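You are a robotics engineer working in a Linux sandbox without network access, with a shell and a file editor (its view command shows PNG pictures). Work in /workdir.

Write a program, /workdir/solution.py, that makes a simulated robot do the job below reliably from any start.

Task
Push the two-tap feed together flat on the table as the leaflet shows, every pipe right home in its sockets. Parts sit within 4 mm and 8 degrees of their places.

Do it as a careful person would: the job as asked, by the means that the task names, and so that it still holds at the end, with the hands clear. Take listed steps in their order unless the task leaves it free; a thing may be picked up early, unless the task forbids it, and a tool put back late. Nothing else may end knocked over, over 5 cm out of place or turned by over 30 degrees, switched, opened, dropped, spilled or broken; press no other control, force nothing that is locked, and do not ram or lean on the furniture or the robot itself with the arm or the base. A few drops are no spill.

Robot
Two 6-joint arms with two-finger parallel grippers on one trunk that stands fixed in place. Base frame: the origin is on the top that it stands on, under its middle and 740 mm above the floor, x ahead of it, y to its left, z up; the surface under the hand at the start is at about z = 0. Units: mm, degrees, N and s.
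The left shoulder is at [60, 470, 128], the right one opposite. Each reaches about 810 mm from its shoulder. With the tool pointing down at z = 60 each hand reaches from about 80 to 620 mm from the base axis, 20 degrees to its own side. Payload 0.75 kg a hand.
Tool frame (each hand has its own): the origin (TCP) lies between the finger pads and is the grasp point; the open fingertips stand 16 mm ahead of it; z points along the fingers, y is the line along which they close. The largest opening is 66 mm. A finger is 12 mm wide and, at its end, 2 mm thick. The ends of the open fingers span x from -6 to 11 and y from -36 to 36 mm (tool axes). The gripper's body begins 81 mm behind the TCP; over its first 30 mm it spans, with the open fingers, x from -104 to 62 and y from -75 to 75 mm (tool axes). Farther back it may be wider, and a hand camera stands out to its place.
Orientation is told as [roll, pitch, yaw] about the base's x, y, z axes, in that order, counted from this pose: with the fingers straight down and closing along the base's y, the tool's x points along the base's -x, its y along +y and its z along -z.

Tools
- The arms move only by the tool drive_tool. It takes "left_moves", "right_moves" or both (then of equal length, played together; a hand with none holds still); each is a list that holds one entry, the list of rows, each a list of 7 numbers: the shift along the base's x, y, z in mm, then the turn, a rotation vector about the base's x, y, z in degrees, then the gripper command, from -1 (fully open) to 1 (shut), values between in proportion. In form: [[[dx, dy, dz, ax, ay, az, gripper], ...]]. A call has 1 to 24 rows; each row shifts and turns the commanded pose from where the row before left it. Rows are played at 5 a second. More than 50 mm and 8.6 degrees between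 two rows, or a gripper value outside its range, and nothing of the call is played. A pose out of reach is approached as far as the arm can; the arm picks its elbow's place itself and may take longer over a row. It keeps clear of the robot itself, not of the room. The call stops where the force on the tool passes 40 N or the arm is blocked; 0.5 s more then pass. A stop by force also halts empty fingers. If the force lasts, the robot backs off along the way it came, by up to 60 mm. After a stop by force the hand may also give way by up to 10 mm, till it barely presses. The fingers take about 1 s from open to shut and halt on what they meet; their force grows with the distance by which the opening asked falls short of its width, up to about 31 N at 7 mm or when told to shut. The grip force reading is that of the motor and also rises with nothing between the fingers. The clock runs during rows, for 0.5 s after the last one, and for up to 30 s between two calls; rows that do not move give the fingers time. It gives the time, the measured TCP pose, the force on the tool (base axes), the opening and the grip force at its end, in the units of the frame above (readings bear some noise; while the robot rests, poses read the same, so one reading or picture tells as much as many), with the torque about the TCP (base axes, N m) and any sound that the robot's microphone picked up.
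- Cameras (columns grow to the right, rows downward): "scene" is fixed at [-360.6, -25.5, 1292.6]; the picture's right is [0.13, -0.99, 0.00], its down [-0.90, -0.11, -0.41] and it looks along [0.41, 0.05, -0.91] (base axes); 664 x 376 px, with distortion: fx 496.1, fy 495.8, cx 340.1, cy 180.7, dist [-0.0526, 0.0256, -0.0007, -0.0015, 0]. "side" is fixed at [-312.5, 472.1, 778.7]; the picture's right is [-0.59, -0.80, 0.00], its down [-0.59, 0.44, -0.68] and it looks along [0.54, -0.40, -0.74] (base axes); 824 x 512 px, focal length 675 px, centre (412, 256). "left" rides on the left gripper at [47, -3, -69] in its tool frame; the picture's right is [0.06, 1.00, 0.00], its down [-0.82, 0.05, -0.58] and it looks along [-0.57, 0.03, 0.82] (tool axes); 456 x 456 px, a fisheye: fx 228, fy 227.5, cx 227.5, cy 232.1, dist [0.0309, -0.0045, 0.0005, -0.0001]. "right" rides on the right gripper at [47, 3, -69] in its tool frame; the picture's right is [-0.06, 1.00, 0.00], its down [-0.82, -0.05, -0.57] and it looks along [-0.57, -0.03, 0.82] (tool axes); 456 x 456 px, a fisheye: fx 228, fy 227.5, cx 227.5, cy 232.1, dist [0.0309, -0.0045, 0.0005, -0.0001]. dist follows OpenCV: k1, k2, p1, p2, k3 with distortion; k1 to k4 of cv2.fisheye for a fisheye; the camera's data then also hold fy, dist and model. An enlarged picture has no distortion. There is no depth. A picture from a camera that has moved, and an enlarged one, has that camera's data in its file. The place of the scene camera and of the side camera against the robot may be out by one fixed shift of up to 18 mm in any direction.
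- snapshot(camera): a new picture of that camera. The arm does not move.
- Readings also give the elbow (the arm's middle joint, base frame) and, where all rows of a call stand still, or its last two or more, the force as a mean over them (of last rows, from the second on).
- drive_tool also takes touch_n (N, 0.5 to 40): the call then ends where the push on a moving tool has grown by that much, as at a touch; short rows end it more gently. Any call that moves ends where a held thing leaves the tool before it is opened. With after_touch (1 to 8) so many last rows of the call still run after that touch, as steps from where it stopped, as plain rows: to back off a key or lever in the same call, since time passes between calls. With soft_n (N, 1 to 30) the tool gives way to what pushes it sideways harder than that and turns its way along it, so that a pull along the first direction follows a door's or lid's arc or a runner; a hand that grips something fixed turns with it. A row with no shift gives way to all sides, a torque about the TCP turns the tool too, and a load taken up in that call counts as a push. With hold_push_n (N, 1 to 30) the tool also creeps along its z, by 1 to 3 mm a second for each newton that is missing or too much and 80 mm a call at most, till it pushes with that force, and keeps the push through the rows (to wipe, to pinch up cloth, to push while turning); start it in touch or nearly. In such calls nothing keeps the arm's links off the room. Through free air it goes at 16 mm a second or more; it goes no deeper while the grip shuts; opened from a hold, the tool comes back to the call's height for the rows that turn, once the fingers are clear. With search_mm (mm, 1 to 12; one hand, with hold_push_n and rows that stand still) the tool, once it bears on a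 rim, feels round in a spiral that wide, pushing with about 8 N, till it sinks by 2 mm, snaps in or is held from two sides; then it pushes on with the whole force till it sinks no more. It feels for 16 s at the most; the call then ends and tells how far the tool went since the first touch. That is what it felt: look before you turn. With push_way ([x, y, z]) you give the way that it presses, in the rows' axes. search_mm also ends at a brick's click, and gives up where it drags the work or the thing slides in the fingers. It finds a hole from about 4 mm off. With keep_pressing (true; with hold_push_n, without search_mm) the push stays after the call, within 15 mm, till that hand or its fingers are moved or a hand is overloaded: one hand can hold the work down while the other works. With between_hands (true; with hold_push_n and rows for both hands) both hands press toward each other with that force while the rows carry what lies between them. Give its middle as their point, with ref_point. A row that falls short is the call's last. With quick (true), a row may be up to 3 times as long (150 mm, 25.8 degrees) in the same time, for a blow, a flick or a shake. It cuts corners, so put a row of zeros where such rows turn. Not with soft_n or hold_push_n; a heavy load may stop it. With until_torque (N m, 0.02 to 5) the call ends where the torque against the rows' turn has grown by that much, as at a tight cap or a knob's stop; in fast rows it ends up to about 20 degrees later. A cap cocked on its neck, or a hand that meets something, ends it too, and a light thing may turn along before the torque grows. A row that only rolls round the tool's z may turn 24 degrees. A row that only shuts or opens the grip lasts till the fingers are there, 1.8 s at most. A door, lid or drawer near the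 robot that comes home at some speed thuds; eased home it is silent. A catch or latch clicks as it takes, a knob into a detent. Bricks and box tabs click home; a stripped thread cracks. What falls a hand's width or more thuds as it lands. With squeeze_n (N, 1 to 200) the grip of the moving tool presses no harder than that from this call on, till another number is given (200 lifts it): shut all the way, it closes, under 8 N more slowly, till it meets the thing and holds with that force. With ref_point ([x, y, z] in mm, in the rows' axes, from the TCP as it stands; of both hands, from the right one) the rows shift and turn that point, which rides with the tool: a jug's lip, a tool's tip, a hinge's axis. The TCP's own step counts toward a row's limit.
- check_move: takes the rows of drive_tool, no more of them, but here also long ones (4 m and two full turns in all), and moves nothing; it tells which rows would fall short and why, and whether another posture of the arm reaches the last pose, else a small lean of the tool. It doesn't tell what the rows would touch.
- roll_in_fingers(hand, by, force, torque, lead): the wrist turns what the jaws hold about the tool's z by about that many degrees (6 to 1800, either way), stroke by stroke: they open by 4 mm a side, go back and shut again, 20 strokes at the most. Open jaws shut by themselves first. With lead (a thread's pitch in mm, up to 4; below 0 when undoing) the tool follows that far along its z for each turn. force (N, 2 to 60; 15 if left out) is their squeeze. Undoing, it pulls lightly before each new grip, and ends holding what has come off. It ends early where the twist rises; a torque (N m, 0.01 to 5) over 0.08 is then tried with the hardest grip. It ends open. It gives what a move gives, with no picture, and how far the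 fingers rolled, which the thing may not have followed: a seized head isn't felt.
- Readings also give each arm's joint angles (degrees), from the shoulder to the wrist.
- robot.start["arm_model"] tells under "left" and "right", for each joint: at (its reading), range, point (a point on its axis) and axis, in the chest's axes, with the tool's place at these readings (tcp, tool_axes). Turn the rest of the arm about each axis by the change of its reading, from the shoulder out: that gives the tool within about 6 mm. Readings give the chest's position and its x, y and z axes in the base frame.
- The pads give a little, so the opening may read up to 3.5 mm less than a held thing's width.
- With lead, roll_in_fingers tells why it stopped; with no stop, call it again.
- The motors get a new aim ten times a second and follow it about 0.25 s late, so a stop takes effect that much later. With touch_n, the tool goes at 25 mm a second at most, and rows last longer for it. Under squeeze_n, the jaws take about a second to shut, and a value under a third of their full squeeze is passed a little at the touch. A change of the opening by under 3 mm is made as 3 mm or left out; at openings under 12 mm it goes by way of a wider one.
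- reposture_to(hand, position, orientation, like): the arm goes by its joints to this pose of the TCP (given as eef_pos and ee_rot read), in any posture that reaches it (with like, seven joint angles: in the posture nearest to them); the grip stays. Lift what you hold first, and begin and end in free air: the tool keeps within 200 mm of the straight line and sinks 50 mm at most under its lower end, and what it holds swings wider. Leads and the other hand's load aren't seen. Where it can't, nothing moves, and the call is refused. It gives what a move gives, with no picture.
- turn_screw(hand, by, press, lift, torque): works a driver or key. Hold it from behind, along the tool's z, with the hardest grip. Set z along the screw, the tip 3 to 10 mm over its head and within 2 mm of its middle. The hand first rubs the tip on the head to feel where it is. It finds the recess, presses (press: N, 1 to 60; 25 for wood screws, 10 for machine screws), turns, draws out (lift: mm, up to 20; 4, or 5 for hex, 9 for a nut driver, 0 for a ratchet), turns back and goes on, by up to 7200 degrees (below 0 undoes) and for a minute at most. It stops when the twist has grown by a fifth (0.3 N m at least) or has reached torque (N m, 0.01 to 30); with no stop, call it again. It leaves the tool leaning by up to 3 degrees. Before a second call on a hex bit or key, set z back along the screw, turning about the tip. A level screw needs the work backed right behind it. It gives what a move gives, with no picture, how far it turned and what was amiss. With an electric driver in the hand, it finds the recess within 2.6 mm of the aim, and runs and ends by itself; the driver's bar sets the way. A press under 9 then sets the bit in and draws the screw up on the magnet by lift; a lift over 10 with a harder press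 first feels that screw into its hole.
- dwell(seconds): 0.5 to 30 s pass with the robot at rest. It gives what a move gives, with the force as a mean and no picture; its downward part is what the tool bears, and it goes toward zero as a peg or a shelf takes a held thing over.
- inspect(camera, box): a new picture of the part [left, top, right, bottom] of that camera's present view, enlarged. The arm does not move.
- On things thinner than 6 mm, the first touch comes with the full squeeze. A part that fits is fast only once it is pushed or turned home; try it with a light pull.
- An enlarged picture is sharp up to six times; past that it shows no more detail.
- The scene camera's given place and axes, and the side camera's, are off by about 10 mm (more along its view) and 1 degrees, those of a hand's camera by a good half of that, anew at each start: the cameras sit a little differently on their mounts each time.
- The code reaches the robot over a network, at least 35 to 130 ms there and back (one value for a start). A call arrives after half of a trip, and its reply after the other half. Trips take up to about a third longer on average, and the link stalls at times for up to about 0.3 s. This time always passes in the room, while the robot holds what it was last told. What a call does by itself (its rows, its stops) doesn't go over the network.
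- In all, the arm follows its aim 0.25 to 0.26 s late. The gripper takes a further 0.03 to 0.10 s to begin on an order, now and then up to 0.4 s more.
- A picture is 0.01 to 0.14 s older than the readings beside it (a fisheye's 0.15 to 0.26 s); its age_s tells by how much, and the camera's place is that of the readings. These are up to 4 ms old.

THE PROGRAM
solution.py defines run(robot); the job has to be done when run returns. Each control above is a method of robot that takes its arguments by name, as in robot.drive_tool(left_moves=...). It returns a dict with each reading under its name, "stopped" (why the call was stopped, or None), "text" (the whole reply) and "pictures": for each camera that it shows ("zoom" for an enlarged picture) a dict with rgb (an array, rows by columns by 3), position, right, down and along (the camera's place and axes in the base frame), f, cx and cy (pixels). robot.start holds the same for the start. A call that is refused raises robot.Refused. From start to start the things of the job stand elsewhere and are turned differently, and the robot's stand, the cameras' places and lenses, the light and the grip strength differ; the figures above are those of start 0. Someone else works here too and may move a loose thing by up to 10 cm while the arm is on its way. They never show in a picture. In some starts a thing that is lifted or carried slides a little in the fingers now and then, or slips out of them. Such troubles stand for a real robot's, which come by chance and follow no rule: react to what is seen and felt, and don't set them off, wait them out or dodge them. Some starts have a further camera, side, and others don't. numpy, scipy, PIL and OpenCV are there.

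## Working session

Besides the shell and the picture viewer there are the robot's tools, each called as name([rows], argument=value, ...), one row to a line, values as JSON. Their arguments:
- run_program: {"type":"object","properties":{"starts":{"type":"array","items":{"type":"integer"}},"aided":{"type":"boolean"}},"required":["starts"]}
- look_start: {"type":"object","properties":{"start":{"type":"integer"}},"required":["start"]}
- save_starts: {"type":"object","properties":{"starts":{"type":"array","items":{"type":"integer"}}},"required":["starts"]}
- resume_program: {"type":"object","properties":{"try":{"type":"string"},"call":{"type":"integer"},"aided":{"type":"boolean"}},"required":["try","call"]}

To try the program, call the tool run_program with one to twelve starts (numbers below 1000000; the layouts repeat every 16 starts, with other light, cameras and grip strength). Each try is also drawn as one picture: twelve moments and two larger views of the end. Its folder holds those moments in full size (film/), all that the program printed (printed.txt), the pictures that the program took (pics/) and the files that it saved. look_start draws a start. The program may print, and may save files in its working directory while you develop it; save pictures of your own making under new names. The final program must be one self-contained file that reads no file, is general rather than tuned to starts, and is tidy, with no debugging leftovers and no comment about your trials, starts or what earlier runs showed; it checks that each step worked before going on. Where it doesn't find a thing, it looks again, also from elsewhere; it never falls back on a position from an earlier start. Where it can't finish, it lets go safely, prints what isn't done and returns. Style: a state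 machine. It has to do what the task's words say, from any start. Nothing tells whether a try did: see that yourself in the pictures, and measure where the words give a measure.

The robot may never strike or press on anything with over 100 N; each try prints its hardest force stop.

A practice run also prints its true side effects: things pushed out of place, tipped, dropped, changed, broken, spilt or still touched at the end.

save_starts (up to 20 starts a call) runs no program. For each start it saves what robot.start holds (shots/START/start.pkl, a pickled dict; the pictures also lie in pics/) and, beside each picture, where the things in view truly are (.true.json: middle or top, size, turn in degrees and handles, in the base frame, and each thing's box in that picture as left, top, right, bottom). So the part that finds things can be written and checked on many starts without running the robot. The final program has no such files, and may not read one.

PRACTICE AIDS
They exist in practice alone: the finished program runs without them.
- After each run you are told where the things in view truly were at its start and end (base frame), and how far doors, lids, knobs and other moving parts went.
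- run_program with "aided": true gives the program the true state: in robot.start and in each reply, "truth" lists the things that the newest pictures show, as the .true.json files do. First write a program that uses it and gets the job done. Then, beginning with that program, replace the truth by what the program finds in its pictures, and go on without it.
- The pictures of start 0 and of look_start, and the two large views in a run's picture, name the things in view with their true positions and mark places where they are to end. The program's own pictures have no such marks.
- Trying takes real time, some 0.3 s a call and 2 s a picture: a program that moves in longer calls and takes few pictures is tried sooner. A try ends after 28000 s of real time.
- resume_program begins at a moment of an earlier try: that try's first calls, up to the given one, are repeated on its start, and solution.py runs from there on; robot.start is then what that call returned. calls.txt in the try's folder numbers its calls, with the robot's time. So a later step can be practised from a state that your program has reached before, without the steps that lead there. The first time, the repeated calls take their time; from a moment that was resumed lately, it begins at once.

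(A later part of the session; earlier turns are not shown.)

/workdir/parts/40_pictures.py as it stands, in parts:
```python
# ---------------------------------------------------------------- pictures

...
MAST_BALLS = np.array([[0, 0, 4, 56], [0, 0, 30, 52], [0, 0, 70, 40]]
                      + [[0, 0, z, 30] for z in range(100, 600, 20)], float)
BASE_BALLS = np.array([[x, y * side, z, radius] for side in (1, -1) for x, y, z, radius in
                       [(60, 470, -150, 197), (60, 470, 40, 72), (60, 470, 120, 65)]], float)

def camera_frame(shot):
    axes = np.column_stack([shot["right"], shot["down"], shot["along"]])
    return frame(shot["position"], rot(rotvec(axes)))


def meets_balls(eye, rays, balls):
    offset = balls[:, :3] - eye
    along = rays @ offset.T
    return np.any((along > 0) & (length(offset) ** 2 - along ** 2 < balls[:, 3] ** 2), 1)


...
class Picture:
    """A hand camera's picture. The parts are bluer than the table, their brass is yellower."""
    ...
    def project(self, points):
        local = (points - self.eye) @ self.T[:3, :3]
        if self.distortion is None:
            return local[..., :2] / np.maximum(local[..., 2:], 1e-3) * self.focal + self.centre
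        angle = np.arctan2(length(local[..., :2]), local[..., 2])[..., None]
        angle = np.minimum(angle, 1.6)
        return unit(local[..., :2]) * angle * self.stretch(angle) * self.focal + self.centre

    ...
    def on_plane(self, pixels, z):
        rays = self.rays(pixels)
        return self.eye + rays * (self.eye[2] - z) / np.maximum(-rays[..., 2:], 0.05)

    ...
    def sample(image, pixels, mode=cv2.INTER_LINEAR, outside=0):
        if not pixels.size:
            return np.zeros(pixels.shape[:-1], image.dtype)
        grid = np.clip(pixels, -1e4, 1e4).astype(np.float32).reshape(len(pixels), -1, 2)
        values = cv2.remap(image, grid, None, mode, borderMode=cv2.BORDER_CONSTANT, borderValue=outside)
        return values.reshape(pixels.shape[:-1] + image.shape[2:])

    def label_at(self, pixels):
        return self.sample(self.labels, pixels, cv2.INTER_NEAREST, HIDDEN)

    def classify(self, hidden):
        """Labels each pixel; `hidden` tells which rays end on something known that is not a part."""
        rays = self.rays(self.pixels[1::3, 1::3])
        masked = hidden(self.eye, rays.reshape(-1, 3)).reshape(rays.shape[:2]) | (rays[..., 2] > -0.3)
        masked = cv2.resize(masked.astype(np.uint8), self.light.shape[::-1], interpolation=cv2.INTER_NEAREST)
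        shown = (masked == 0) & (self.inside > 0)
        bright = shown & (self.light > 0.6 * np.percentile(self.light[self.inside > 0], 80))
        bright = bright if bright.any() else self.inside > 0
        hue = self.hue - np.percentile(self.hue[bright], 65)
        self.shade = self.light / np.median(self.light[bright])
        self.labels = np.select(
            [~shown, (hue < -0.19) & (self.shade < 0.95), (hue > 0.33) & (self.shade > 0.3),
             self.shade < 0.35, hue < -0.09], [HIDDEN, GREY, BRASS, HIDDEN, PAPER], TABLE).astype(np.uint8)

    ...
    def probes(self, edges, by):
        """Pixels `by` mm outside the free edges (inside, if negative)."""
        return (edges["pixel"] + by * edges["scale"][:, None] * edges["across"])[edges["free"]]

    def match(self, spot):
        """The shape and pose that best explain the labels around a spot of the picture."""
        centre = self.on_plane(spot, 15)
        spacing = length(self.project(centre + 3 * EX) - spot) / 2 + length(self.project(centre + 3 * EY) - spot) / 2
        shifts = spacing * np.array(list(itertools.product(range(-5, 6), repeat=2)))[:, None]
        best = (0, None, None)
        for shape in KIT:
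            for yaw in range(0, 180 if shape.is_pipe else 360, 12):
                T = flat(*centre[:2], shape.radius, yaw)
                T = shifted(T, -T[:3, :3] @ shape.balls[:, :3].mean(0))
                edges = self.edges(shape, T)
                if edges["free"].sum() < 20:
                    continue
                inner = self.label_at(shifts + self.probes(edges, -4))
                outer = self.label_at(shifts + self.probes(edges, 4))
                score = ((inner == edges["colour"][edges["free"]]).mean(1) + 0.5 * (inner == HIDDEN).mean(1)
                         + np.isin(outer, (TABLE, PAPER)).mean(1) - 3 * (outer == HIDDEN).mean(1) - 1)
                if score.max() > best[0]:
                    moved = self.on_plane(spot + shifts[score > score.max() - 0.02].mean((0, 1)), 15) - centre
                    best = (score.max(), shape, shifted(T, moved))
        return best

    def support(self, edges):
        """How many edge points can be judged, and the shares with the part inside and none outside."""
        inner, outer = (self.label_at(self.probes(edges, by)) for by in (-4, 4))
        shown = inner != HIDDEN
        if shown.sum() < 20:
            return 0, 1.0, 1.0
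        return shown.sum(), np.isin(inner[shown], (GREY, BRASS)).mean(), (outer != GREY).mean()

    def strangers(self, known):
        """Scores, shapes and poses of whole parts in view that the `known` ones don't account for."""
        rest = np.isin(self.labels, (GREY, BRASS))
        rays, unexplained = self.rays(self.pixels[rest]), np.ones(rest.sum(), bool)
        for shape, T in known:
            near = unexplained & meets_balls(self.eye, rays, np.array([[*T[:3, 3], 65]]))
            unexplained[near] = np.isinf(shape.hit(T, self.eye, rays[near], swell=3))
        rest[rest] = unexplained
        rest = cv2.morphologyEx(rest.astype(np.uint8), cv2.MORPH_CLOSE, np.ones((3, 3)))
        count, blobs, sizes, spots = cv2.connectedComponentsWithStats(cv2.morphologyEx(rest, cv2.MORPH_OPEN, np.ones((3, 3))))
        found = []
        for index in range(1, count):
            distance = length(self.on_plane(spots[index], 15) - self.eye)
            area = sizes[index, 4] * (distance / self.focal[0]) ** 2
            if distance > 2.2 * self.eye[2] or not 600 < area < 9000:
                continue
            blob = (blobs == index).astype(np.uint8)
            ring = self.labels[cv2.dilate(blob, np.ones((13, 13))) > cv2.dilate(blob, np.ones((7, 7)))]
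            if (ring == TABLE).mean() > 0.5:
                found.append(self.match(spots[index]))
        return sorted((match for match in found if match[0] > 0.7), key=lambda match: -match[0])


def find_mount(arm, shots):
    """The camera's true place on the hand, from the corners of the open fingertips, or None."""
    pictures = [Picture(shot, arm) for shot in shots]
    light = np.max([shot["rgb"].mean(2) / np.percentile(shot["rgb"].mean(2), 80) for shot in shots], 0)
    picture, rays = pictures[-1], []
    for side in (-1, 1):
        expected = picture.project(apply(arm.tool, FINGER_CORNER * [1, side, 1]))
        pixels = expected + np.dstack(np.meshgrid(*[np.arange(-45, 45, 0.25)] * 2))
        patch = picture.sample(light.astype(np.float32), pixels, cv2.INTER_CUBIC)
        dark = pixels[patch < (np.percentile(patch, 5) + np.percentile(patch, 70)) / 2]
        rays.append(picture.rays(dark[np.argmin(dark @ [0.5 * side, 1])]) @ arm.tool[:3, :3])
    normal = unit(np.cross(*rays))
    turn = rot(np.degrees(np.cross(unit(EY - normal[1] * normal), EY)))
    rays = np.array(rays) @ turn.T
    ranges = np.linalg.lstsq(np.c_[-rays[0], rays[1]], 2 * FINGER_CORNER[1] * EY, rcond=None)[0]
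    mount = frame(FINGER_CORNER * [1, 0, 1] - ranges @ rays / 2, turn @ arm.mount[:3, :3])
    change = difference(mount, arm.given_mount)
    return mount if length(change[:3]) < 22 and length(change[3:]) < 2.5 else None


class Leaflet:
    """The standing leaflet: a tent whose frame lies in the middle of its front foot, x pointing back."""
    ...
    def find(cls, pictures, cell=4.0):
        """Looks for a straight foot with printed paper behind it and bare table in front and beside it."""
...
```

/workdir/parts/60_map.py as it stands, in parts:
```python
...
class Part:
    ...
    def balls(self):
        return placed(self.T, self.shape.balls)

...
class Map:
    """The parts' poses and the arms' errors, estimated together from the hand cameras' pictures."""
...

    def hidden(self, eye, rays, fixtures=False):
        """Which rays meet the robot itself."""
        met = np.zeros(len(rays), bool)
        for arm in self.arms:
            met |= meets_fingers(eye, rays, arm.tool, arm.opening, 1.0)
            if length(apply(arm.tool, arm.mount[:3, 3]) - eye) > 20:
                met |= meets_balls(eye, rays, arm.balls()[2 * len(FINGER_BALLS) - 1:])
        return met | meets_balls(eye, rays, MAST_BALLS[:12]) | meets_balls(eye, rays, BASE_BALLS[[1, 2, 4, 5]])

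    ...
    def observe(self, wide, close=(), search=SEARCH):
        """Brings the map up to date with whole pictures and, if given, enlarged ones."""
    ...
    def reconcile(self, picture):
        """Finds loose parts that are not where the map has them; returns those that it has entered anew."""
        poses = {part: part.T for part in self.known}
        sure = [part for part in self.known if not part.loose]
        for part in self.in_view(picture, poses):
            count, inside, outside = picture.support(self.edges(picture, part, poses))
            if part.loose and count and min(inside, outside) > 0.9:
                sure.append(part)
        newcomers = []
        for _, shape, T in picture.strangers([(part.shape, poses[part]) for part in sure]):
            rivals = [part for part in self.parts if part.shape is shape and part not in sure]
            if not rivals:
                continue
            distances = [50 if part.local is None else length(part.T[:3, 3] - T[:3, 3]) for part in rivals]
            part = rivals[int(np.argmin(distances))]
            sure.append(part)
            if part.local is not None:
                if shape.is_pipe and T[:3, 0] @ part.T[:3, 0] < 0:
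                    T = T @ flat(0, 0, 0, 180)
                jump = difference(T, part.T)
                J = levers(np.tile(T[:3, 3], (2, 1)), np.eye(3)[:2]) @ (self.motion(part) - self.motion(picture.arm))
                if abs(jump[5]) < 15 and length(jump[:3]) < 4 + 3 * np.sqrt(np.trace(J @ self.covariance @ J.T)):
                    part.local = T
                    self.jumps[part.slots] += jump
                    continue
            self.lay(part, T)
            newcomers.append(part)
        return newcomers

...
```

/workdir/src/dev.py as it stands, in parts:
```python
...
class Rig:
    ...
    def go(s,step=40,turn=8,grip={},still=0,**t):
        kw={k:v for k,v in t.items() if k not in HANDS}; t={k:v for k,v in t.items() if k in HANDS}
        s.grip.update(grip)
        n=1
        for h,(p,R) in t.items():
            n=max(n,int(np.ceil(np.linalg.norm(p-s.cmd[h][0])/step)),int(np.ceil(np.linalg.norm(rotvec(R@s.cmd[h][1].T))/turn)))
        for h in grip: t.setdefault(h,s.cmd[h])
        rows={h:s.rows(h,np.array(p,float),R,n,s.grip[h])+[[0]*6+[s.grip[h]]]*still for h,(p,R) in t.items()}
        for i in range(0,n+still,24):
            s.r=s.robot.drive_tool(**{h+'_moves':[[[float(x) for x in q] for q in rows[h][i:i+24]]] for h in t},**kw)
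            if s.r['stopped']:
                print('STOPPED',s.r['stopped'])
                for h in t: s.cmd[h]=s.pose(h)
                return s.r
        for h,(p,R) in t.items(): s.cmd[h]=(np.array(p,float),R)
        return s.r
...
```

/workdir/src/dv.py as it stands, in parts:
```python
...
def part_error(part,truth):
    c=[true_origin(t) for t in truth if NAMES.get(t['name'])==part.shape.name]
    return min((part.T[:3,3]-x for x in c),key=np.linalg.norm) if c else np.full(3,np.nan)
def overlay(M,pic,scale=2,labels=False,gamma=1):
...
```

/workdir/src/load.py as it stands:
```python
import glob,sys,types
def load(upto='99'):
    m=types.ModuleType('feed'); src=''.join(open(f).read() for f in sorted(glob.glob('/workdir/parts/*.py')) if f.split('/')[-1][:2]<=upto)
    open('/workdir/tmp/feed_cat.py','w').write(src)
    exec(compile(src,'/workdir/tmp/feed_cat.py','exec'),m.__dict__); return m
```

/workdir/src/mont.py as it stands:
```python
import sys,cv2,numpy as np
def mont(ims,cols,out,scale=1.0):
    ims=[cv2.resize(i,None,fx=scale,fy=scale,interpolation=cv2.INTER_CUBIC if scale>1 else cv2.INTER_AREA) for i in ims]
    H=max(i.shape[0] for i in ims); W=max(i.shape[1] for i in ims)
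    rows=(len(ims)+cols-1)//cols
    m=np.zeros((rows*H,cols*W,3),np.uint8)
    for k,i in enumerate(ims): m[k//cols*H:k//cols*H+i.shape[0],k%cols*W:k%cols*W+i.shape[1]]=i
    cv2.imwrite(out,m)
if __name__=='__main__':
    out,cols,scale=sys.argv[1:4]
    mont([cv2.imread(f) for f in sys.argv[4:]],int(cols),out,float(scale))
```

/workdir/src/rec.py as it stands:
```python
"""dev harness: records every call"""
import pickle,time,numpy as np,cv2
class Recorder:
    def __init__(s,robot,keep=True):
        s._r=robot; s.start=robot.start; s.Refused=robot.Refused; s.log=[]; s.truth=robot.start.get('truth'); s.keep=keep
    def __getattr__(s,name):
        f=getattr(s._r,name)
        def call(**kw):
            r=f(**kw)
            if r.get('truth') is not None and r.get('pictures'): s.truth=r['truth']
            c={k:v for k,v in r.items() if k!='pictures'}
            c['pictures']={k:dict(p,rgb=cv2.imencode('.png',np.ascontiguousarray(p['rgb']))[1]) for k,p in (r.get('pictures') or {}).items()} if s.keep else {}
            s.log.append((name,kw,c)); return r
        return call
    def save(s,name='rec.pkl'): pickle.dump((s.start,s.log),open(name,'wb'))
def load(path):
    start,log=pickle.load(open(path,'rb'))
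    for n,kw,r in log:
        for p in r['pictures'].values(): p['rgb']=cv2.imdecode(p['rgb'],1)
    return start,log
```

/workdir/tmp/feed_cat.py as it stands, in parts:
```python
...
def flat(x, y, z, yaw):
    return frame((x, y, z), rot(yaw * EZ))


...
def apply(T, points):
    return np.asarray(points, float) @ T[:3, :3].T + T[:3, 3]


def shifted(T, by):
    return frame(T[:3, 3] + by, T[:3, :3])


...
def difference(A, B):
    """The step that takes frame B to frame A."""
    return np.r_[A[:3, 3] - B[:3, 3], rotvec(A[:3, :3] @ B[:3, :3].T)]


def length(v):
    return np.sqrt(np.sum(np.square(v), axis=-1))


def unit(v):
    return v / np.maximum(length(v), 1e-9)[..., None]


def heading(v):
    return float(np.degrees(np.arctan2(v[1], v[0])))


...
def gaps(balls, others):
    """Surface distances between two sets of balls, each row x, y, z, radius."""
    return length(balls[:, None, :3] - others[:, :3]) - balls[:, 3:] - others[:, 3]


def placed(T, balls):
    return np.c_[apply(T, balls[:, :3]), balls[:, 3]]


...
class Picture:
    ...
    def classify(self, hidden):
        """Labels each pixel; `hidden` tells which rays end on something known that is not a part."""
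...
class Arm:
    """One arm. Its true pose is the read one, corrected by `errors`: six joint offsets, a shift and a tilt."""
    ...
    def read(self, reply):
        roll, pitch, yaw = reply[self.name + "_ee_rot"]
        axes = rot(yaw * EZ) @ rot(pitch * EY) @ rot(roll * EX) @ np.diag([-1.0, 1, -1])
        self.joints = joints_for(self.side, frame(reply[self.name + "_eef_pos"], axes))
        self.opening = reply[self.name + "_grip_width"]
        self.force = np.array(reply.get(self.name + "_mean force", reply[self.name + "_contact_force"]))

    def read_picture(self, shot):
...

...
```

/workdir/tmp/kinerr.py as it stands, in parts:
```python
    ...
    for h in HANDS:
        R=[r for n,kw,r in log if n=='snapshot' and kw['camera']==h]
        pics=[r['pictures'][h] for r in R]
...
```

View /workdir/start0/pics/000_side.png

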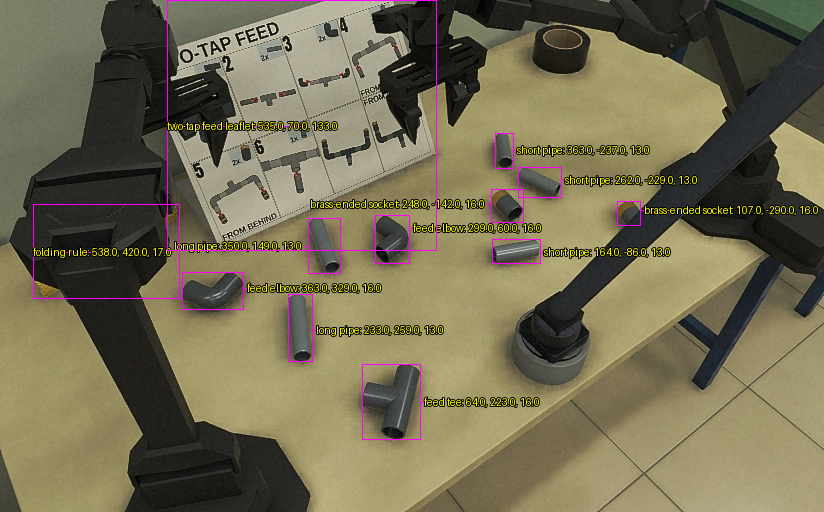

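View /workdir/tmp/a.png

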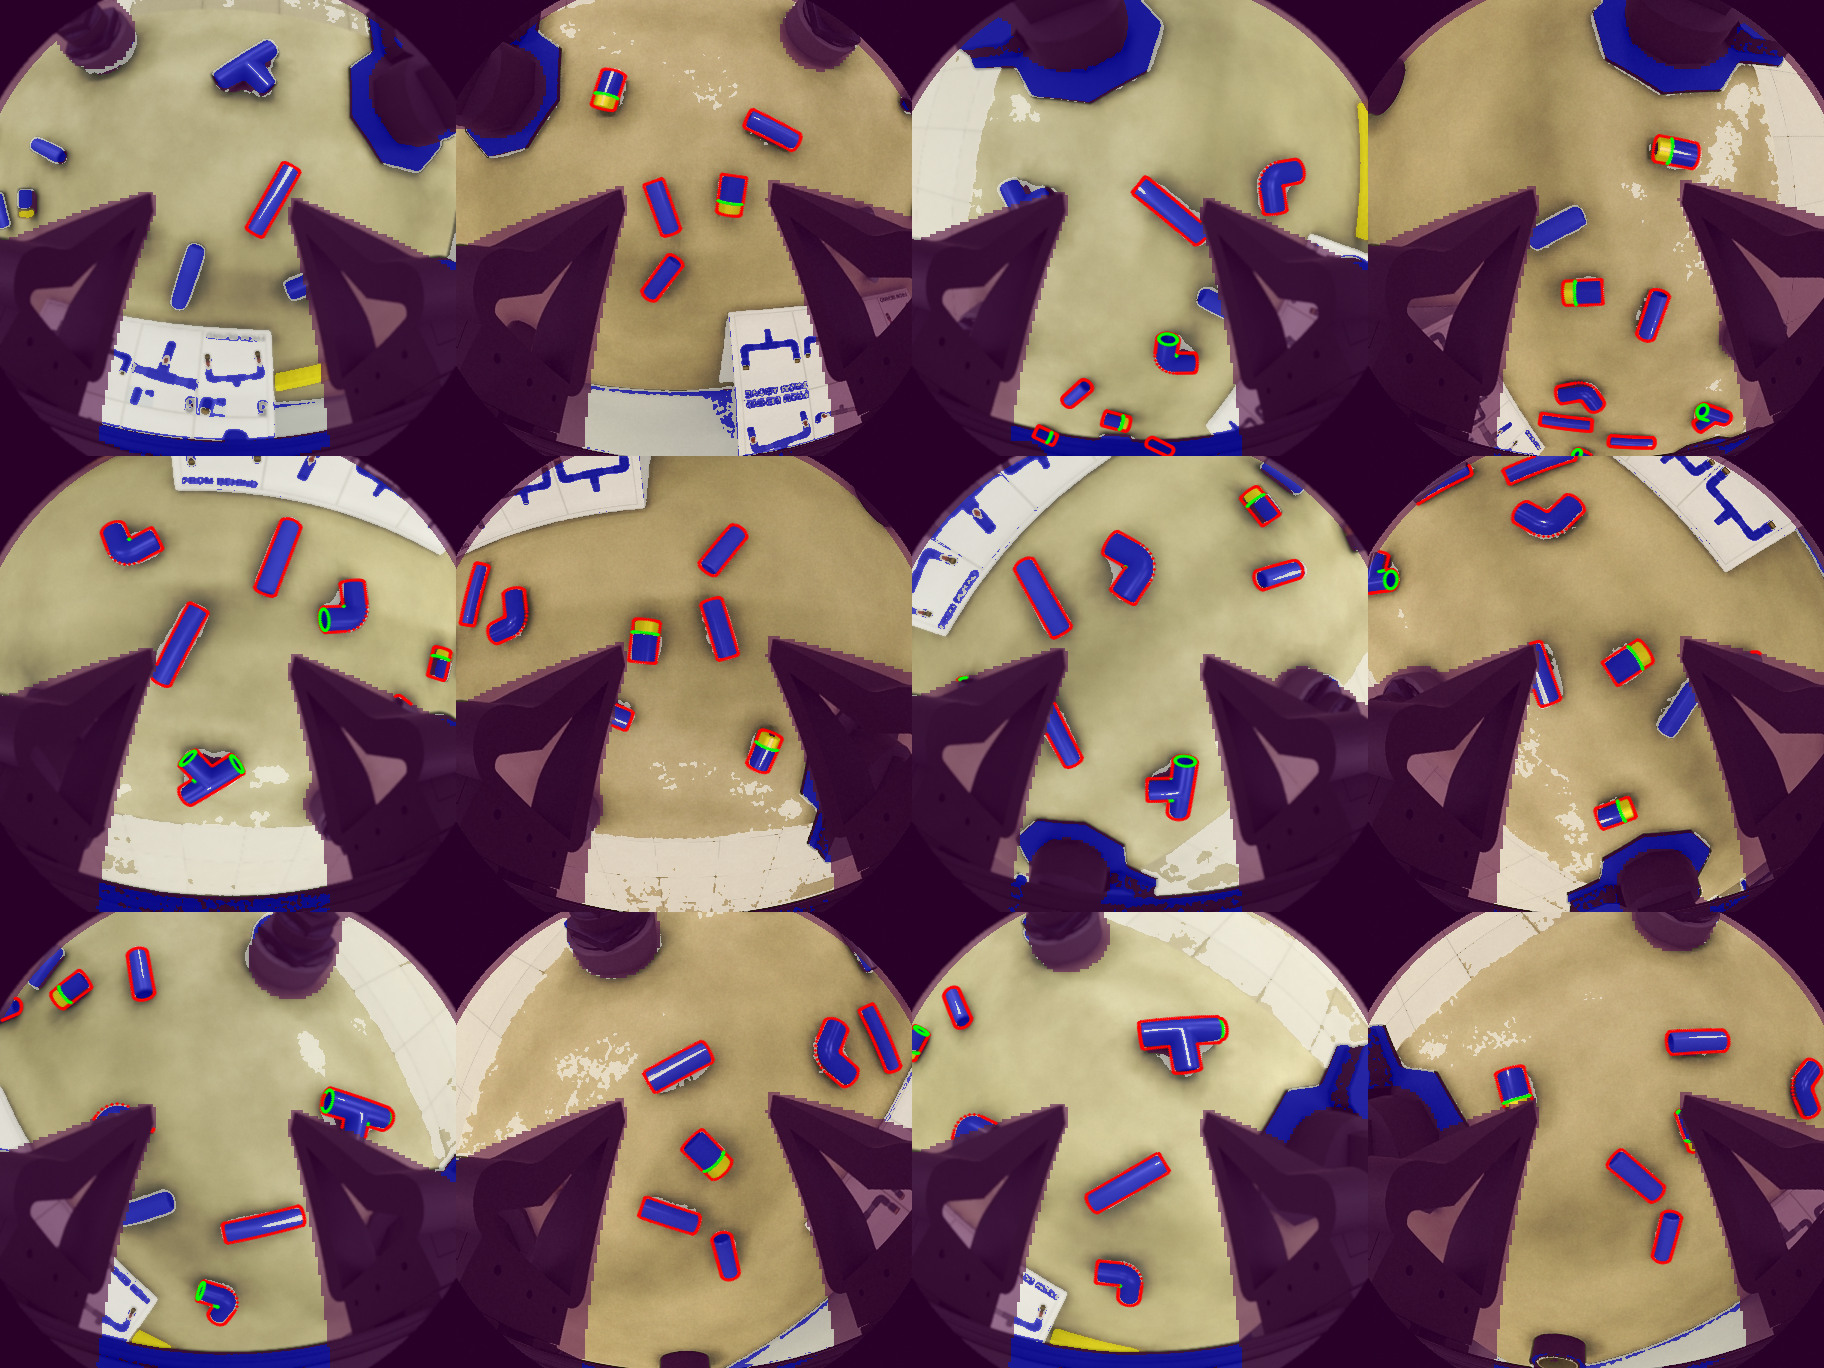

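```bash
cd /workdir; python - <<'EOF'
import re
p='parts/40_pictures.py'; s=open(p).read()
a=s.index('    def match(self, spot):'); b=s.index('def find_mount')
new='''    def support(self, edges):
        """How many edge points can be judged, and the shares with the part inside and none outside."""
        inner, outer = (self.label_at(self.probes(edges, by)) for by in (-4, 4))
        shown = inner != HIDDEN
        if shown.sum() < 20:
            return 0, 1.0, 1.0
        return shown.sum(), np.isin(inner[shown], (GREY, BRASS)).mean(), (outer != GREY).mean()

    def match(self, blob):
        """The overlap, shape and pose of the part whose silhouette is most like a blob of pixels."""
        cells = (self.on_plane(self.pixels[blob], 15).mean(0) + PATCH).reshape(-1, 3)
        rays, pixels = unit(cells - self.eye), self.project(cells)
        filled = self.sample(blob.astype(np.uint8), pixels, cv2.INTER_NEAREST) > 0
        brass = filled & (self.label_at(pixels) == BRASS)
        if filled.sum() < 100:
            return 0, None, None
        centre = cells[filled].mean(0)

        def attempt(shape, yaw):
            T = flat(*centre[:2], shape.radius, yaw)
            T = shifted(T, -T[:3, :3] @ shape.balls[:, :3].mean(0))
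            T = shifted(T, centre - cells[np.isfinite(shape.hit(T, self.eye, rays))].mean(0))
            covered = np.isfinite(shape.hit(T, self.eye, rays, swell=0.5))
            return (covered & filled).sum() / (covered | filled).sum(), shape, T

        def best(shape, yaws):
            return max((attempt(shape, yaw) for yaw in yaws), key=lambda entry: entry[0])

        if brass.sum() > 0.1 * filled.sum():
            rough = [attempt(SOCKET, heading(cells[brass].mean(0) - centre))]
        else:
            along = heading(np.linalg.svd(cells[filled] - centre, full_matrices=False)[2][0])
            rough = [attempt(LONG_PIPE, along), attempt(SHORT_PIPE, along),
                     best(TEE, along + np.arange(0, 360, 30)), best(ELBOW, along + np.arange(15, 360, 30))]
        _, shape, T = max(rough, key=lambda entry: entry[0])
        return best(shape, heading(T[:3, 0]) + np.arange(-18, 19, 3))

    def strangers(self, known):
        """Overlaps, shapes and poses of whole parts in view that the `known` ones don't account for."""
        rest = np.isin(self.labels, (GREY, BRASS))
        rays, unexplained = self.rays(self.pixels[rest]), np.ones(rest.sum(), bool)
        for shape, T in known:
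            near = unexplained & meets_balls(self.eye, rays, np.array([[*T[:3, 3], 65]]))
            unexplained[near] = np.isinf(shape.hit(T, self.eye, rays[near], swell=2))
        rest[rest] = unexplained
        for operation in (cv2.MORPH_CLOSE, cv2.MORPH_OPEN):
            rest = cv2.morphologyEx(rest.astype(np.uint8), operation, np.ones((3, 3)))
        count, blobs, sizes, spots = cv2.connectedComponentsWithStats(rest)
        found = []
        for index in range(1, count):
            distance = length(self.on_plane(spots[index], 15) - self.eye)
            area = sizes[index, 4] * (distance / self.focal[0]) ** 2
            if distance > 1.9 * self.eye[2] or not 600 < area < 9000:
                continue
            blob = (blobs == index).astype(np.uint8)
            ring = self.labels[cv2.dilate(blob, np.ones((13, 13))) > cv2.dilate(blob, np.ones((7, 7)))]
            if (ring == TABLE).mean() > 0.4 and (ring == HIDDEN).mean() < 0.06:
                found.append(self.match(blob > 0))
        return sorted((match for match in found if match[0] > 0.76), key=lambda match: -match[0])


'''
s=s[:a]+new+s[b:]
s=s.replace('''[~shown, (hue < -0.19) & (self.shade < 0.95), (hue > 0.33) & (self.shade > 0.3),
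             self.shade < 0.35, hue < -0.09], [HIDDEN''','''[~shown, hue < -0.19, (hue > 0.33) & (self.shade > 0.3), self.shade < 0.35, hue < -0.09],
            [HIDDEN''')
s=s.replace('''

def camera_frame''','''PATCH = np.dstack(np.meshgrid(*[np.arange(-70, 71, 2.5)] * 2, [0.0]))


def camera_frame''',1).replace(''', float)
PATCH''',''', float)
PATCH''')
open(p,'w').write(s)
p='parts/60_map.py'; s=open(p).read()
s=s.replace("def hidden(self, eye, rays, fixtures=False):","def hidden(self, eye, rays):")
s=s.replace('''            if not rivals:
                continue
            distances = [50 if part.local is None else length(part.T[:3, 3] - T[:3, 3]) for part in rivals]
            part = rivals[int(np.argmin(distances))]
            sure.append(part)
''','''            distances = [45 if part.local is None else length(part.T[:3, 3] - T[:3, 3]) for part in rivals]
            if min(distances, default=np.inf) > 150:
                continue
            part = rivals[int(np.argmin(distances))]
            sure.append(part)
            for other in self.known:
                if other not in sure and gaps(other.balls, placed(T, shape.balls)).min() < -18:
                    other.local = None
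''')
open(p,'w').write(s)
EOF
sed -n 1,14p parts/40_pictures.py
cat > tmp/surv.py <<'EOF'
import sys,time; sys.path.insert(0,'src')
import rec,load
from dv import *
F=load.load('60')
om=F.Picture.match
def match(s,b):
    r=om(s,b); LOG.append('%s%.2f'%(r[1].name[:2] if r[1] else '?',r[0])); return r
F.Picture.match=match
for path in sys.argv[2:]:
    st,log=rec.load(path); T={}
    for n,kw,r in log:
        for t in r.get('truth') or []: T[(t['name'],tuple(t['centre']))]=t
    T=list(T.values())
    arms=[F.Arm(h,i,st) for i,h in enumerate(('left','right'))]; M=F.Map(arms); A={a.name:a for a in arms}
    for a in arms:
        S=[r['pictures'][a.name] for n,kw,r in log if n=='snapshot' and kw['camera']==a.name]
        m=F.find_mount(a,S[:3]); m2=F.find_mount(a,S[3:6]); print(a.name,None if m is None else F.difference(m,a.mount),None if m2 is None else F.difference(m2,a.mount)); a.mount=m if m is not None else m2
    pics=[];ims=[];cnt=[];ALL=[]
    for n,kw,r in log:
        if n=='drive_tool':
            for a in arms: a.read(r)
        elif len(pics)<int(sys.argv[1]):
            LOG=[]
            a=A[kw['camera']]; shot=r['pictures'][a.name]; a.read_picture(shot); t=time.time(); p=F.Picture(shot,a); before=a.tool; M.observe([p]); pics.append(p)
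            if len(sys.argv)==3: print(len(pics),'%.2f'%(time.time()-t),F.difference(a.tool,before),' '.join('%s%d/%.1f'%(x.shape.name[:2],x.seen,x.agreement) if x.local is not None else '--' for x in M.parts),LOG)
            ims.append(overlay(M,p,1,True)); cnt.append(len(M.known)); ALL+=LOG
    print(path,cnt,'\n',' '.join(ALL),'\n',np.array([part_error(p,T)[:2] for p in M.known]).T,[a.errors for a in arms])
    t=time.time(); L=F.Leaflet.find(pics[:12]); lt=[t for t in T if 'leaflet' in t['name']][0]
    print('leaflet %.2f'%F.Leaflet.score,L and F.apply(L.T,[96.5,0,0]),L and F.heading(L.T[:3,0])-90,lt['centre'],lt['yaw'],'%.1fs'%(time.time()-t))
mont(ims[:12],4,'tmp/a.png',1)
EOF
time python tmp/surv.py 32 runs/013_start{0,4,5,11}/rec.pkl
```

```text
# ---------------------------------------------------------------- pictures

FINGER_CORNER = np.array([2.5, FULL_OPENING / 2 + 0.7, 16.0])
FINGER_FACES = np.array([[0, -1, -0.02, -0.3], [0, 1, 0.3, 7], [1, 0, 0.27, 6.9], [-1, 0, 0.22, 9.5],
                         [0, 0, 1, 16], [0, 0, -1, 85]])
MAST_BALLS = np.array([[0, 0, 4, 56], [0, 0, 30, 52], [0, 0, 70, 40]]
                      + [[0, 0, z, 30] for z in range(100, 600, 20)], float)
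BASE_BALLS = np.array([[x, y * side, z, radius] for side in (1, -1) for x, y, z, radius in
                       [(60, 470, -150, 197), (60, 470, 40, 72), (60, 470, 120, 65)]], float)
PATCH = np.dstack(np.meshgrid(*[np.arange(-70, 71, 2.5)] * 2, [0.0]))


def camera_frame(shot):
    axes = np.column_stack([shot["right"], shot["down"], shot["along"]])
left [ 0.4  1.9 -8.2 -0.1  0.   0.3] [ 0.5  1.8 -8.4 -0.1 -0.   0.3]
right [-5.8 -6.5 -6.4  0.1  0.  -0.3] [-5.8 -6.5 -6.4  0.1  0.  -0.3]
runs/013_start0/rec.pkl [1, 5, 7, 7, 9, 9, 8, 9, 9, 10, 10, 10, 10, 10, 10, 10, 10, 10, 10, 10, 10, 10, 10, 10, 10, 10, 10, 10, 10, 10, 10, 10] 
 sh0.65 lo0.83 sh0.38 lo0.85 so0.80 sh0.91 sh0.45 sh0.87 sh0.85 so0.27 el0.91 el0.80 sh0.70 sh0.42 so0.63 sh0.40 sh0.87 lo0.75 lo0.94 el0.88 el0.88 te0.81 sh0.89 lo0.86 el0.84 sh0.94 sh0.44 sh0.38 sh0.69 so0.86 sh0.39 el0.75 lo0.85 el0.85 so0.87 sh0.91 el0.79 el0.85 el0.79 sh0.88 sh0.38 el0.85 sh0.91 sh0.84 so0.84 sh0.88 el0.84 lo0.92 sh0.44 sh0.89 sh0.86 lo0.86 sh0.80 so0.83 sh0.88 lo0.93 ?0.00 so0.64 sh0.44 lo0.93 sh0.72 sh0.46 sh0.48 lo0.84 sh0.53 
 [[ 3.4  3.4  1.9  1.4  3.9  5.   3.8  5.   6.   4.5]
 [-2.4 -1.6 -1.9 -0.8 -1.1 -2.6 -1.9 -1.5 -3.  -1.5]] [array([-1.2, -0.7,  0.3,  2.5,  0.4, -0.8,  0.7, -0.9, -2. ,  0.1,  1.2,  0.1]), array([ 0.4, -0.6,  0.5, -1.6, -2.1, -1.7, -5.8,  1.6, -2.5, -0.3,  0.6,  0.1])]
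leaflet 0.93 [540.5  76.    0. ] -90.0 [535.0, 70.0, 133.0] -91.0 0.6s
left [ 0.1 -0.1 -7.6  0.4  0.  -0.7] [-0.2 -0.2 -7.3  0.3 -0.  -0.6]
right [-0.8 -1.7 -3.4 -0.1 -0.   0.3] [-0.6 -1.5 -3.7 -0.1 -0.   0.1]
runs/013_start4/rec.pkl [1, 4, 4, 3, 4, 3, 4, 4, 7, 8, 9, 10, 10, 10, 10, 10, 10, 10, 10, 10, 10, 10, 10, 10, 9, 9, 9, 9, 9, 9, 9, 10] 
 sh0.73 el0.71 so0.75 el0.68 sh0.45 sh0.80 sh0.70 lo0.86 el0.85 te0.85 sh0.67 sh0.47 sh0.82 sh0.42 te0.81 sh0.81 so0.75 sh0.48 sh0.69 sh0.59 lo0.72 lo0.75 sh0.59 el0.78 sh0.71 so0.76 so0.76 sh0.66 te0.73 lo0.70 el0.85 el0.83 sh0.82 sh0.69 sh0.85 el0.84 lo0.83 lo0.80 sh0.80 sh0.83 el0.79 el0.76 so0.81 so0.81 lo0.80 el0.86 sh0.45 el0.89 so0.82 el0.85 so0.83 sh0.46 lo0.86 sh0.45 sh0.76 sh0.69 lo0.77 sh0.90 sh0.57 te0.77 lo0.70 sh0.91 so0.83 sh0.77 el0.83 sh0.48 sh0.84 
 [[   2.1    2.6    2.2    2.2    1.5   -0.7   -0.6   26.7    0.8   -0.1]
 [  -0.7   -2.3   -2.9   -1.6   -0.6    0.9    0.1 -392.7    0.1    0.1]] [array([-1.1, -0.7,  0.1,  2. ,  0.1, -2.6, -5.3,  1.1, -2.3, -0.2,  0.7, -0.2]), array([ 1.1, -0.4,  0.5, -3. , -0.9,  0.5, -3.3,  3.1, -3. ,  0.6,  0.2,  0.1])]
leaflet 0.88 [-196.4  -61.1    0. ] -267.0 [-187.0, -51.0, 133.0] 91.0 0.5s
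left [-9.7 -3.3  1.8  0.2 -0.  -0.5] [-9.7 -3.4  1.8  0.2 -0.  -0.4]
right None [  4.7   4.4 -17.3  -0.    0.    0.1]
runs/013_start5/rec.pkl [3, 6, 7, 8, 8, 9, 9, 10, 10, 10, 10, 10, 10, 10, 10, 10, 10, 10, 10, 10, 10, 10, 10, 9, 9, 9, 10, 10, 10, 10, 10, 10] 
 sh0.48 so0.78 sh0.78 so0.81 lo0.84 el0.80 lo0.87 sh0.74 sh0.79 so0.80 so0.78 lo0.84 lo0.89 el0.78 so0.76 so0.76 sh0.69 te0.82 sh0.69 el0.76 lo0.72 so0.85 sh0.77 sh0.85 el0.86 lo0.82 lo0.76 sh0.85 so0.85 sh0.80 so0.77 sh0.88 sh0.83 el0.84 te0.82 sh0.44 sh0.47 so0.81 so0.87 ?0.00 el0.86 sh0.74 so0.81 lo0.92 so0.77 sh0.42 sh0.77 el0.81 so0.81 te0.91 so0.73 sh0.83 so0.90 el0.85 
 [[ 2.9  3.9  3.8  3.3  3.3  2.5  3.   2.1  2.3  3.4]
 [-0.6  0.2 -0.4 -0.6 -0.3 -0.9 -2.5 -0.7 -1.3 -0.7]] [array([-1. , -0.9,  0.5,  1.7,  0.1,  2.3, -2.3, -1. , -2.3, -0.2,  0.6,  0.2]), array([-0.5, -0.6,  0.6,  1.8, -0.5, -0.8, -1.1, -0.4, -1.6, -0.3,  0.2,  0. ])]
leaflet 0.80 [-180.5  -44.     0. ] 90.0 [-173.0, -37.0, 133.0] 90.0 0.5s
left [-6.7 -3.4 -2.4  0.1 -0.  -0.2] [-6.7 -3.3 -2.4  0.1 -0.  -0.2]
right [-5.1 -2.9 -8.6 -0.1  0.   0.2] [-5.1 -2.9 -8.6 -0.1  0.   0.2]
runs/013_start11/rec.pkl [0, 1, 3, 5, 5, 4, 4, 5, 5, 5, 6, 6, 6, 6, 6, 6, 6, 7, 6, 6, 6, 7, 6, 6, 5, 5, 6, 6, 6, 6, 6, 6] 
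 el0.75 sh0.40 el0.77 sh0.43 lo0.75 sh0.72 lo0.84 lo0.77 sh0.77 so0.77 lo0.79 el0.74 sh0.76 sh0.42 sh0.36 lo0.83 lo0.82 sh0.67 lo0.76 te0.83 el0.76 so0.77 sh0.34 el0.80 lo0.79 so0.81 sh0.73 el0.80 so0.55 sh0.73 so0.84 el0.81 so0.78 el0.90 sh0.78 sh0.77 lo0.85 lo0.81 so0.78 sh0.82 lo0.79 so0.78 sh0.44 lo0.89 so0.77 sh0.85 lo0.88 sh0.39 
 [[-0.8  0.1  1.4 -0.6 -1.6 -0.6]
 [ 0.4 -1.1 -0.3  0.6 -0.2  1.3]] [array([-0.5, -0.4, -0.2, -0.4,  0.4,  2.8, -6. , -3.5, -1.6,  0.2,  1.6,  0. ]), array([ 0.1, -0.5, -0.4, -2.3,  0.4,  0.9, -8.9,  3.2, -6.2,  0.3,  0.9,  0.6])]
leaflet 0.93 [512.  -21.9   0. ] -84.0 [514.0, -25.0, 133.0] -84.0 0.5s
real	0m33.676s
user	0m49.126s
sys	0m0.690s
```

```bash
cd /workdir; python tmp/surv.py 12 runs/013_start11/rec.pkl
```

```text
left [-6.7 -3.4 -2.4  0.1 -0.  -0.2] [-6.7 -3.3 -2.4  0.1 -0.  -0.2]
right [-5.1 -2.9 -8.6 -0.1  0.   0.2] [-5.1 -2.9 -8.6 -0.1  0.   0.2]
1 0.13 [0. 0. 0. 0. 0. 0.] -- -- -- -- -- -- -- -- -- -- ['el0.75']
2 0.29 [ 0.1  1.  -3.4 -1.3 -1.3  0.4] -- -- -- el87/0.7 -- -- -- -- -- -- ['sh0.40', 'el0.77', 'sh0.43', 'lo0.75', 'sh0.72']
3 0.20 [ 0.9  1.4  0.9  1.  -1.6  1.2] -- lo84/0.8 lo85/0.7 el62/0.8 -- -- -- -- -- -- ['lo0.84', 'lo0.77']
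4 0.20 [ 0.5 -1.   4.9 -0.4 -1.5 -0.5] -- lo72/0.6 lo102/0.9 el102/0.8 -- sh79/0.9 -- -- so81/0.9 -- ['sh0.77', 'so0.77']
5 0.25 [ 0.4 -4.   3.7 -0.3 -1.9 -0.1] -- lo99/0.9 lo73/0.7 el27/0.7 -- sh0/0.0 -- -- so13/0.5 -- ['lo0.79', 'el0.74']
6 0.37 [ 4.8 -0.5 -0.9  0.6 -0.6  0.5] -- lo66/0.9 -- el0/0.0 -- -- sh88/1.0 -- so40/0.4 -- ['sh0.76', 'sh0.42', 'sh0.36']
7 0.36 [ 0.3 -1.2 -1.1 -0.2  0.3  0.6] -- lo84/0.8 lo72/0.6 el38/0.7 -- -- -- -- so64/0.7 -- ['lo0.83', 'lo0.82', 'sh0.67']
8 0.37 [ 0.2  4.7 -1.6 -0.2 -0.5  0.1] te106/0.8 lo100/0.9 lo108/0.9 el94/0.7 -- -- -- -- so53/0.6 -- ['lo0.76', 'te0.83', 'el0.76', 'so0.77', 'sh0.34']
9 0.20 [-2.4  0.4  0.8 -0.2  0.2  0.3] te126/0.9 lo104/0.9 lo29/1.0 el89/0.9 -- -- -- -- so46/0.4 -- []
10 0.34 [-2.6 -0.3 -0.8 -0.1 -0.  -0. ] te59/0.6 lo109/1.0 lo103/0.9 el104/0.8 -- -- -- -- so64/0.7 -- ['el0.80', 'lo0.79', 'so0.81', 'sh0.73']
11 0.25 [-0.4  0.7 -0.  -0.  -0.3 -0.1] te88/0.9 lo44/0.9 lo47/0.9 el84/0.8 el81/0.8 -- -- -- so0/0.0 -- ['el0.80']
12 0.24 [-0.1 -0.2  0.3  0.1 -0.   0. ] te101/1.0 lo0/0.0 lo41/0.8 el86/0.8 el0/0.0 -- -- -- so56/0.9 -- ['so0.55', 'sh0.73']
runs/013_start11/rec.pkl [0, 1, 3, 5, 5, 4, 4, 5, 5, 5, 6, 6] 
 el0.75 sh0.40 el0.77 sh0.43 lo0.75 sh0.72 lo0.84 lo0.77 sh0.77 so0.77 lo0.79 el0.74 sh0.76 sh0.42 sh0.36 lo0.83 lo0.82 sh0.67 lo0.76 te0.83 el0.76 so0.77 sh0.34 el0.80 lo0.79 so0.81 sh0.73 el0.80 so0.55 sh0.73 
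 [[-2.4 -1.8 -1.5 -1.4 -1.5 -1.4]
 [-1.4 -1.  -1.5 -1.4 -0.9  0. ]] [array([ 0.3, -0.1, -0.3, -0.6,  0.6,  3.5, -1.6, -5.5,  1.8,  0.7,  1.6, -0.5]), array([ 0.8, -0.8,  0. , -2.4,  0.5,  1.6, -2.4,  7.8, -5.6,  0.3,  1.2,  0.3])]
leaflet 0.95 [516.  -25.9   0. ] -84.0 [514.0, -25.0, 133.0] -84.0 0.7s
```

View /workdir/tmp/a.png

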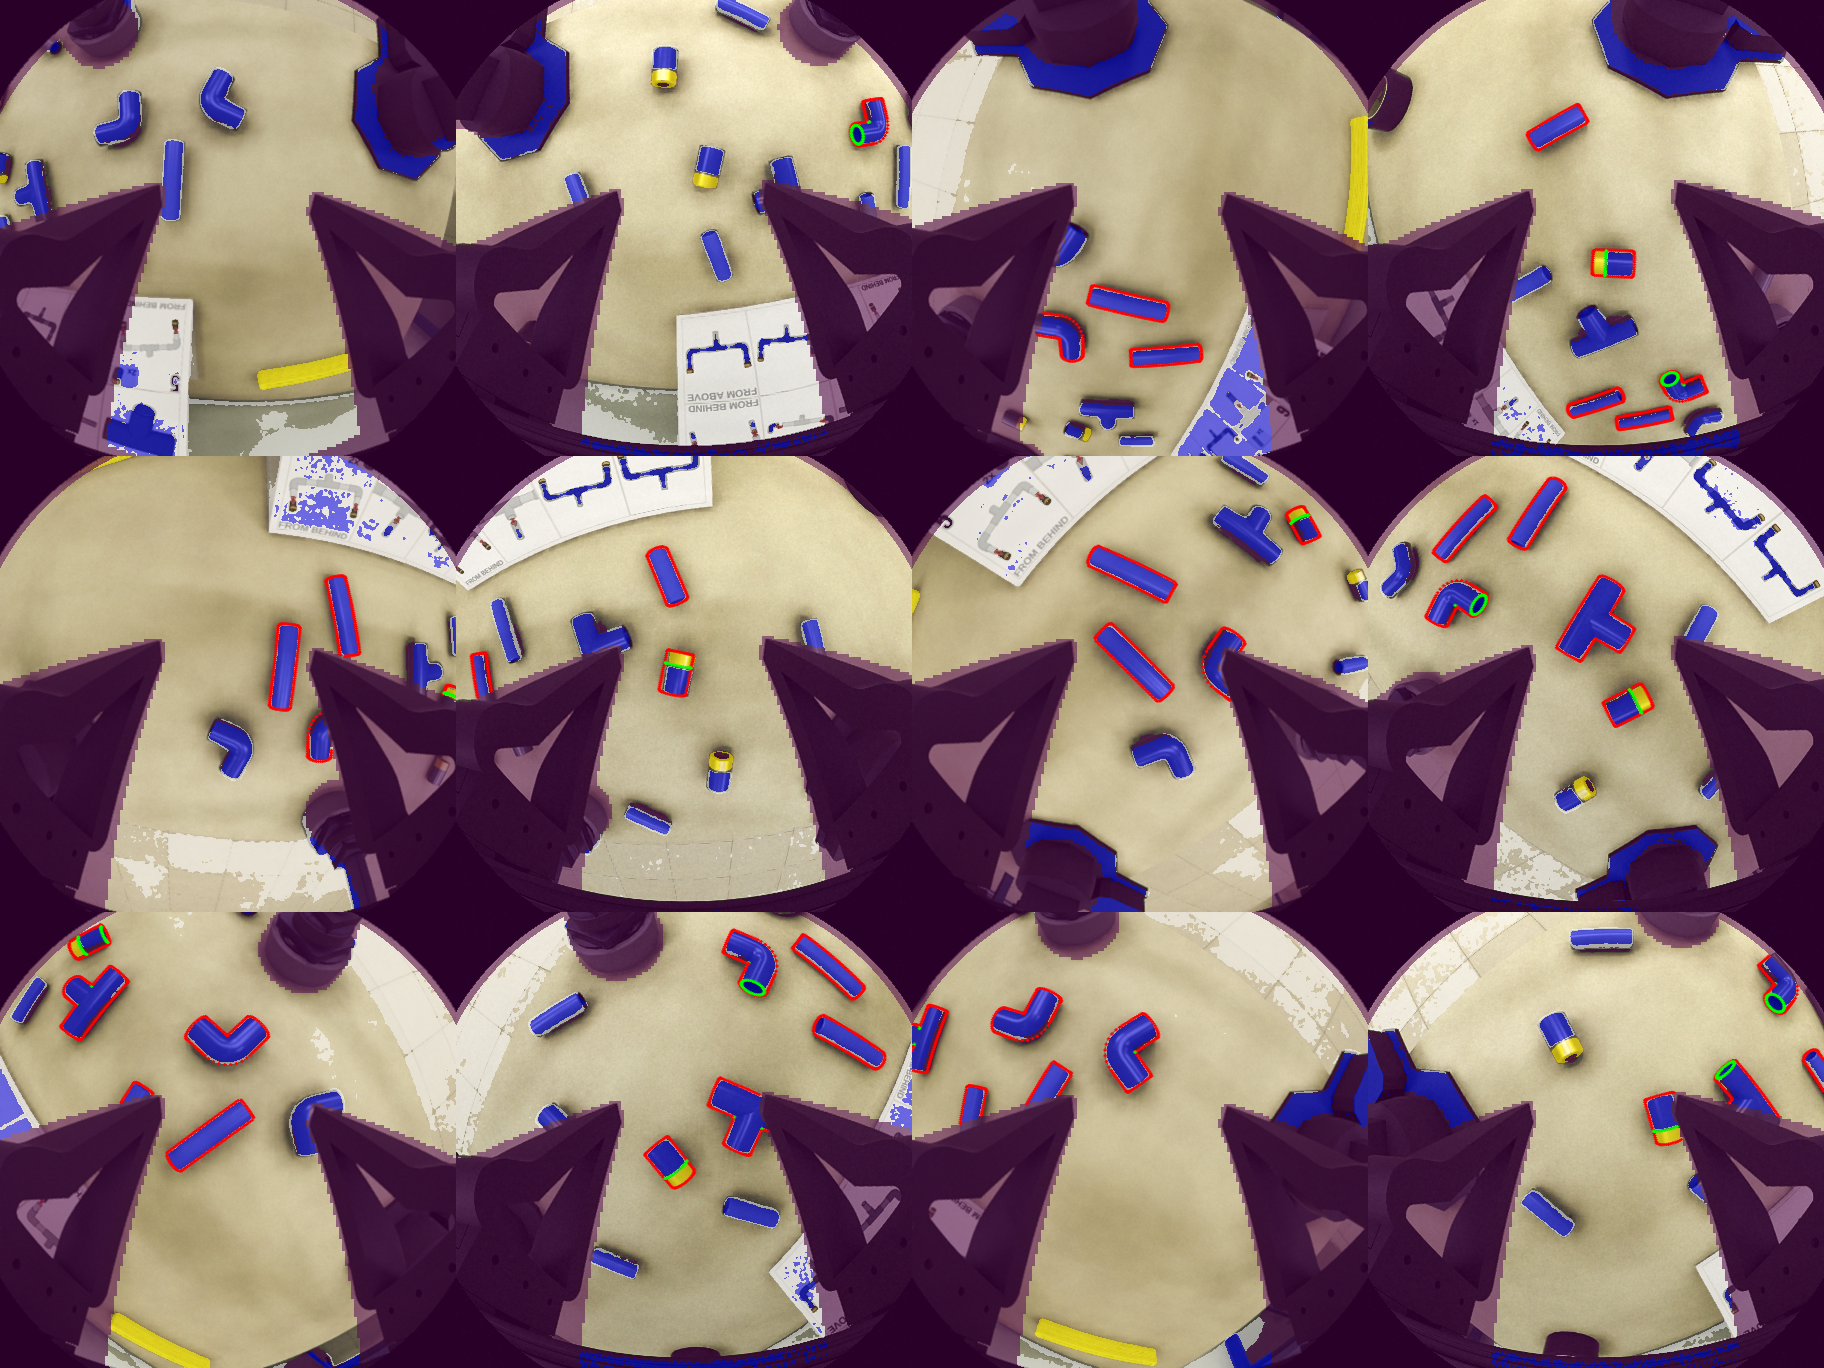

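```bash
cd /workdir; ls shots shots/0 shots/0/pics; python - <<'EOF'
import sys,pickle,json,glob; sys.path.insert(0,'src')
import load; from dv import *
F=load.load('60')
for n in range(16):
    st=pickle.load(open(f'shots/{n}/start.pkl','rb'))
    arms=[F.Arm(h,i,st) for i,h in enumerate(('left','right'))]; M=F.Map(arms); out=[]
    for a in arms:
        p=F.Picture(st['pictures'][a.name],a); p.classify(M.hidden)
        f=glob.glob(f'shots/{n}/pics/*_{a.name}.true.json')[0]; tr=json.load(open(f)); tr=tr if isinstance(tr,list) else tr.get('things',tr)
        t0=np.median(p.hue[p.labels==0]); h=p.hue-t0; d={}
        for t in tr:
            l,tp,r,b=[int(x) for x in t['box']]; m=(p.labels[tp:b,l:r]!=4); v=h[tp:b,l:r][m]
            if m.size<300 or m.mean()<0.9: continue
            k='pipe' if 'pipe' in t['name'] else 'fit' if t['name'] in('feed elbow','feed tee') else 'so' if 'socket' in t['name'] else None
            if k: d.setdefault(k,[]).append(np.percentile(v,12))
            if k=='so': d.setdefault('br',[]).append(np.percentile(v,93))
        out.append('tab %.2f sd %.2f L%3d '%(t0,np.std(h[p.labels==0]),np.median(p.light[p.labels==0]))+' '.join('%s %.2f'%(k,np.median(v)) for k,v in sorted(d.items())))
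    print(n,'%-62s | %s'%tuple(out))
EOF
```

```text
shots:
0
1
10
11
12
13
14
15
2
3
4
5
6
7
8
9

shots/0:
pics
start.pkl

shots/0/pics:
000_left.json
000_left.png
000_left.true.json
000_right.json
000_right.png
000_right.true.json
000_scene.json
000_scene.png
000_scene.true.json
000_side.json
000_side.png
000_side.true.jsonTraceback (most recent call last):
  File "<stdin>", line 12, in <module>
KeyError: 'box'
```

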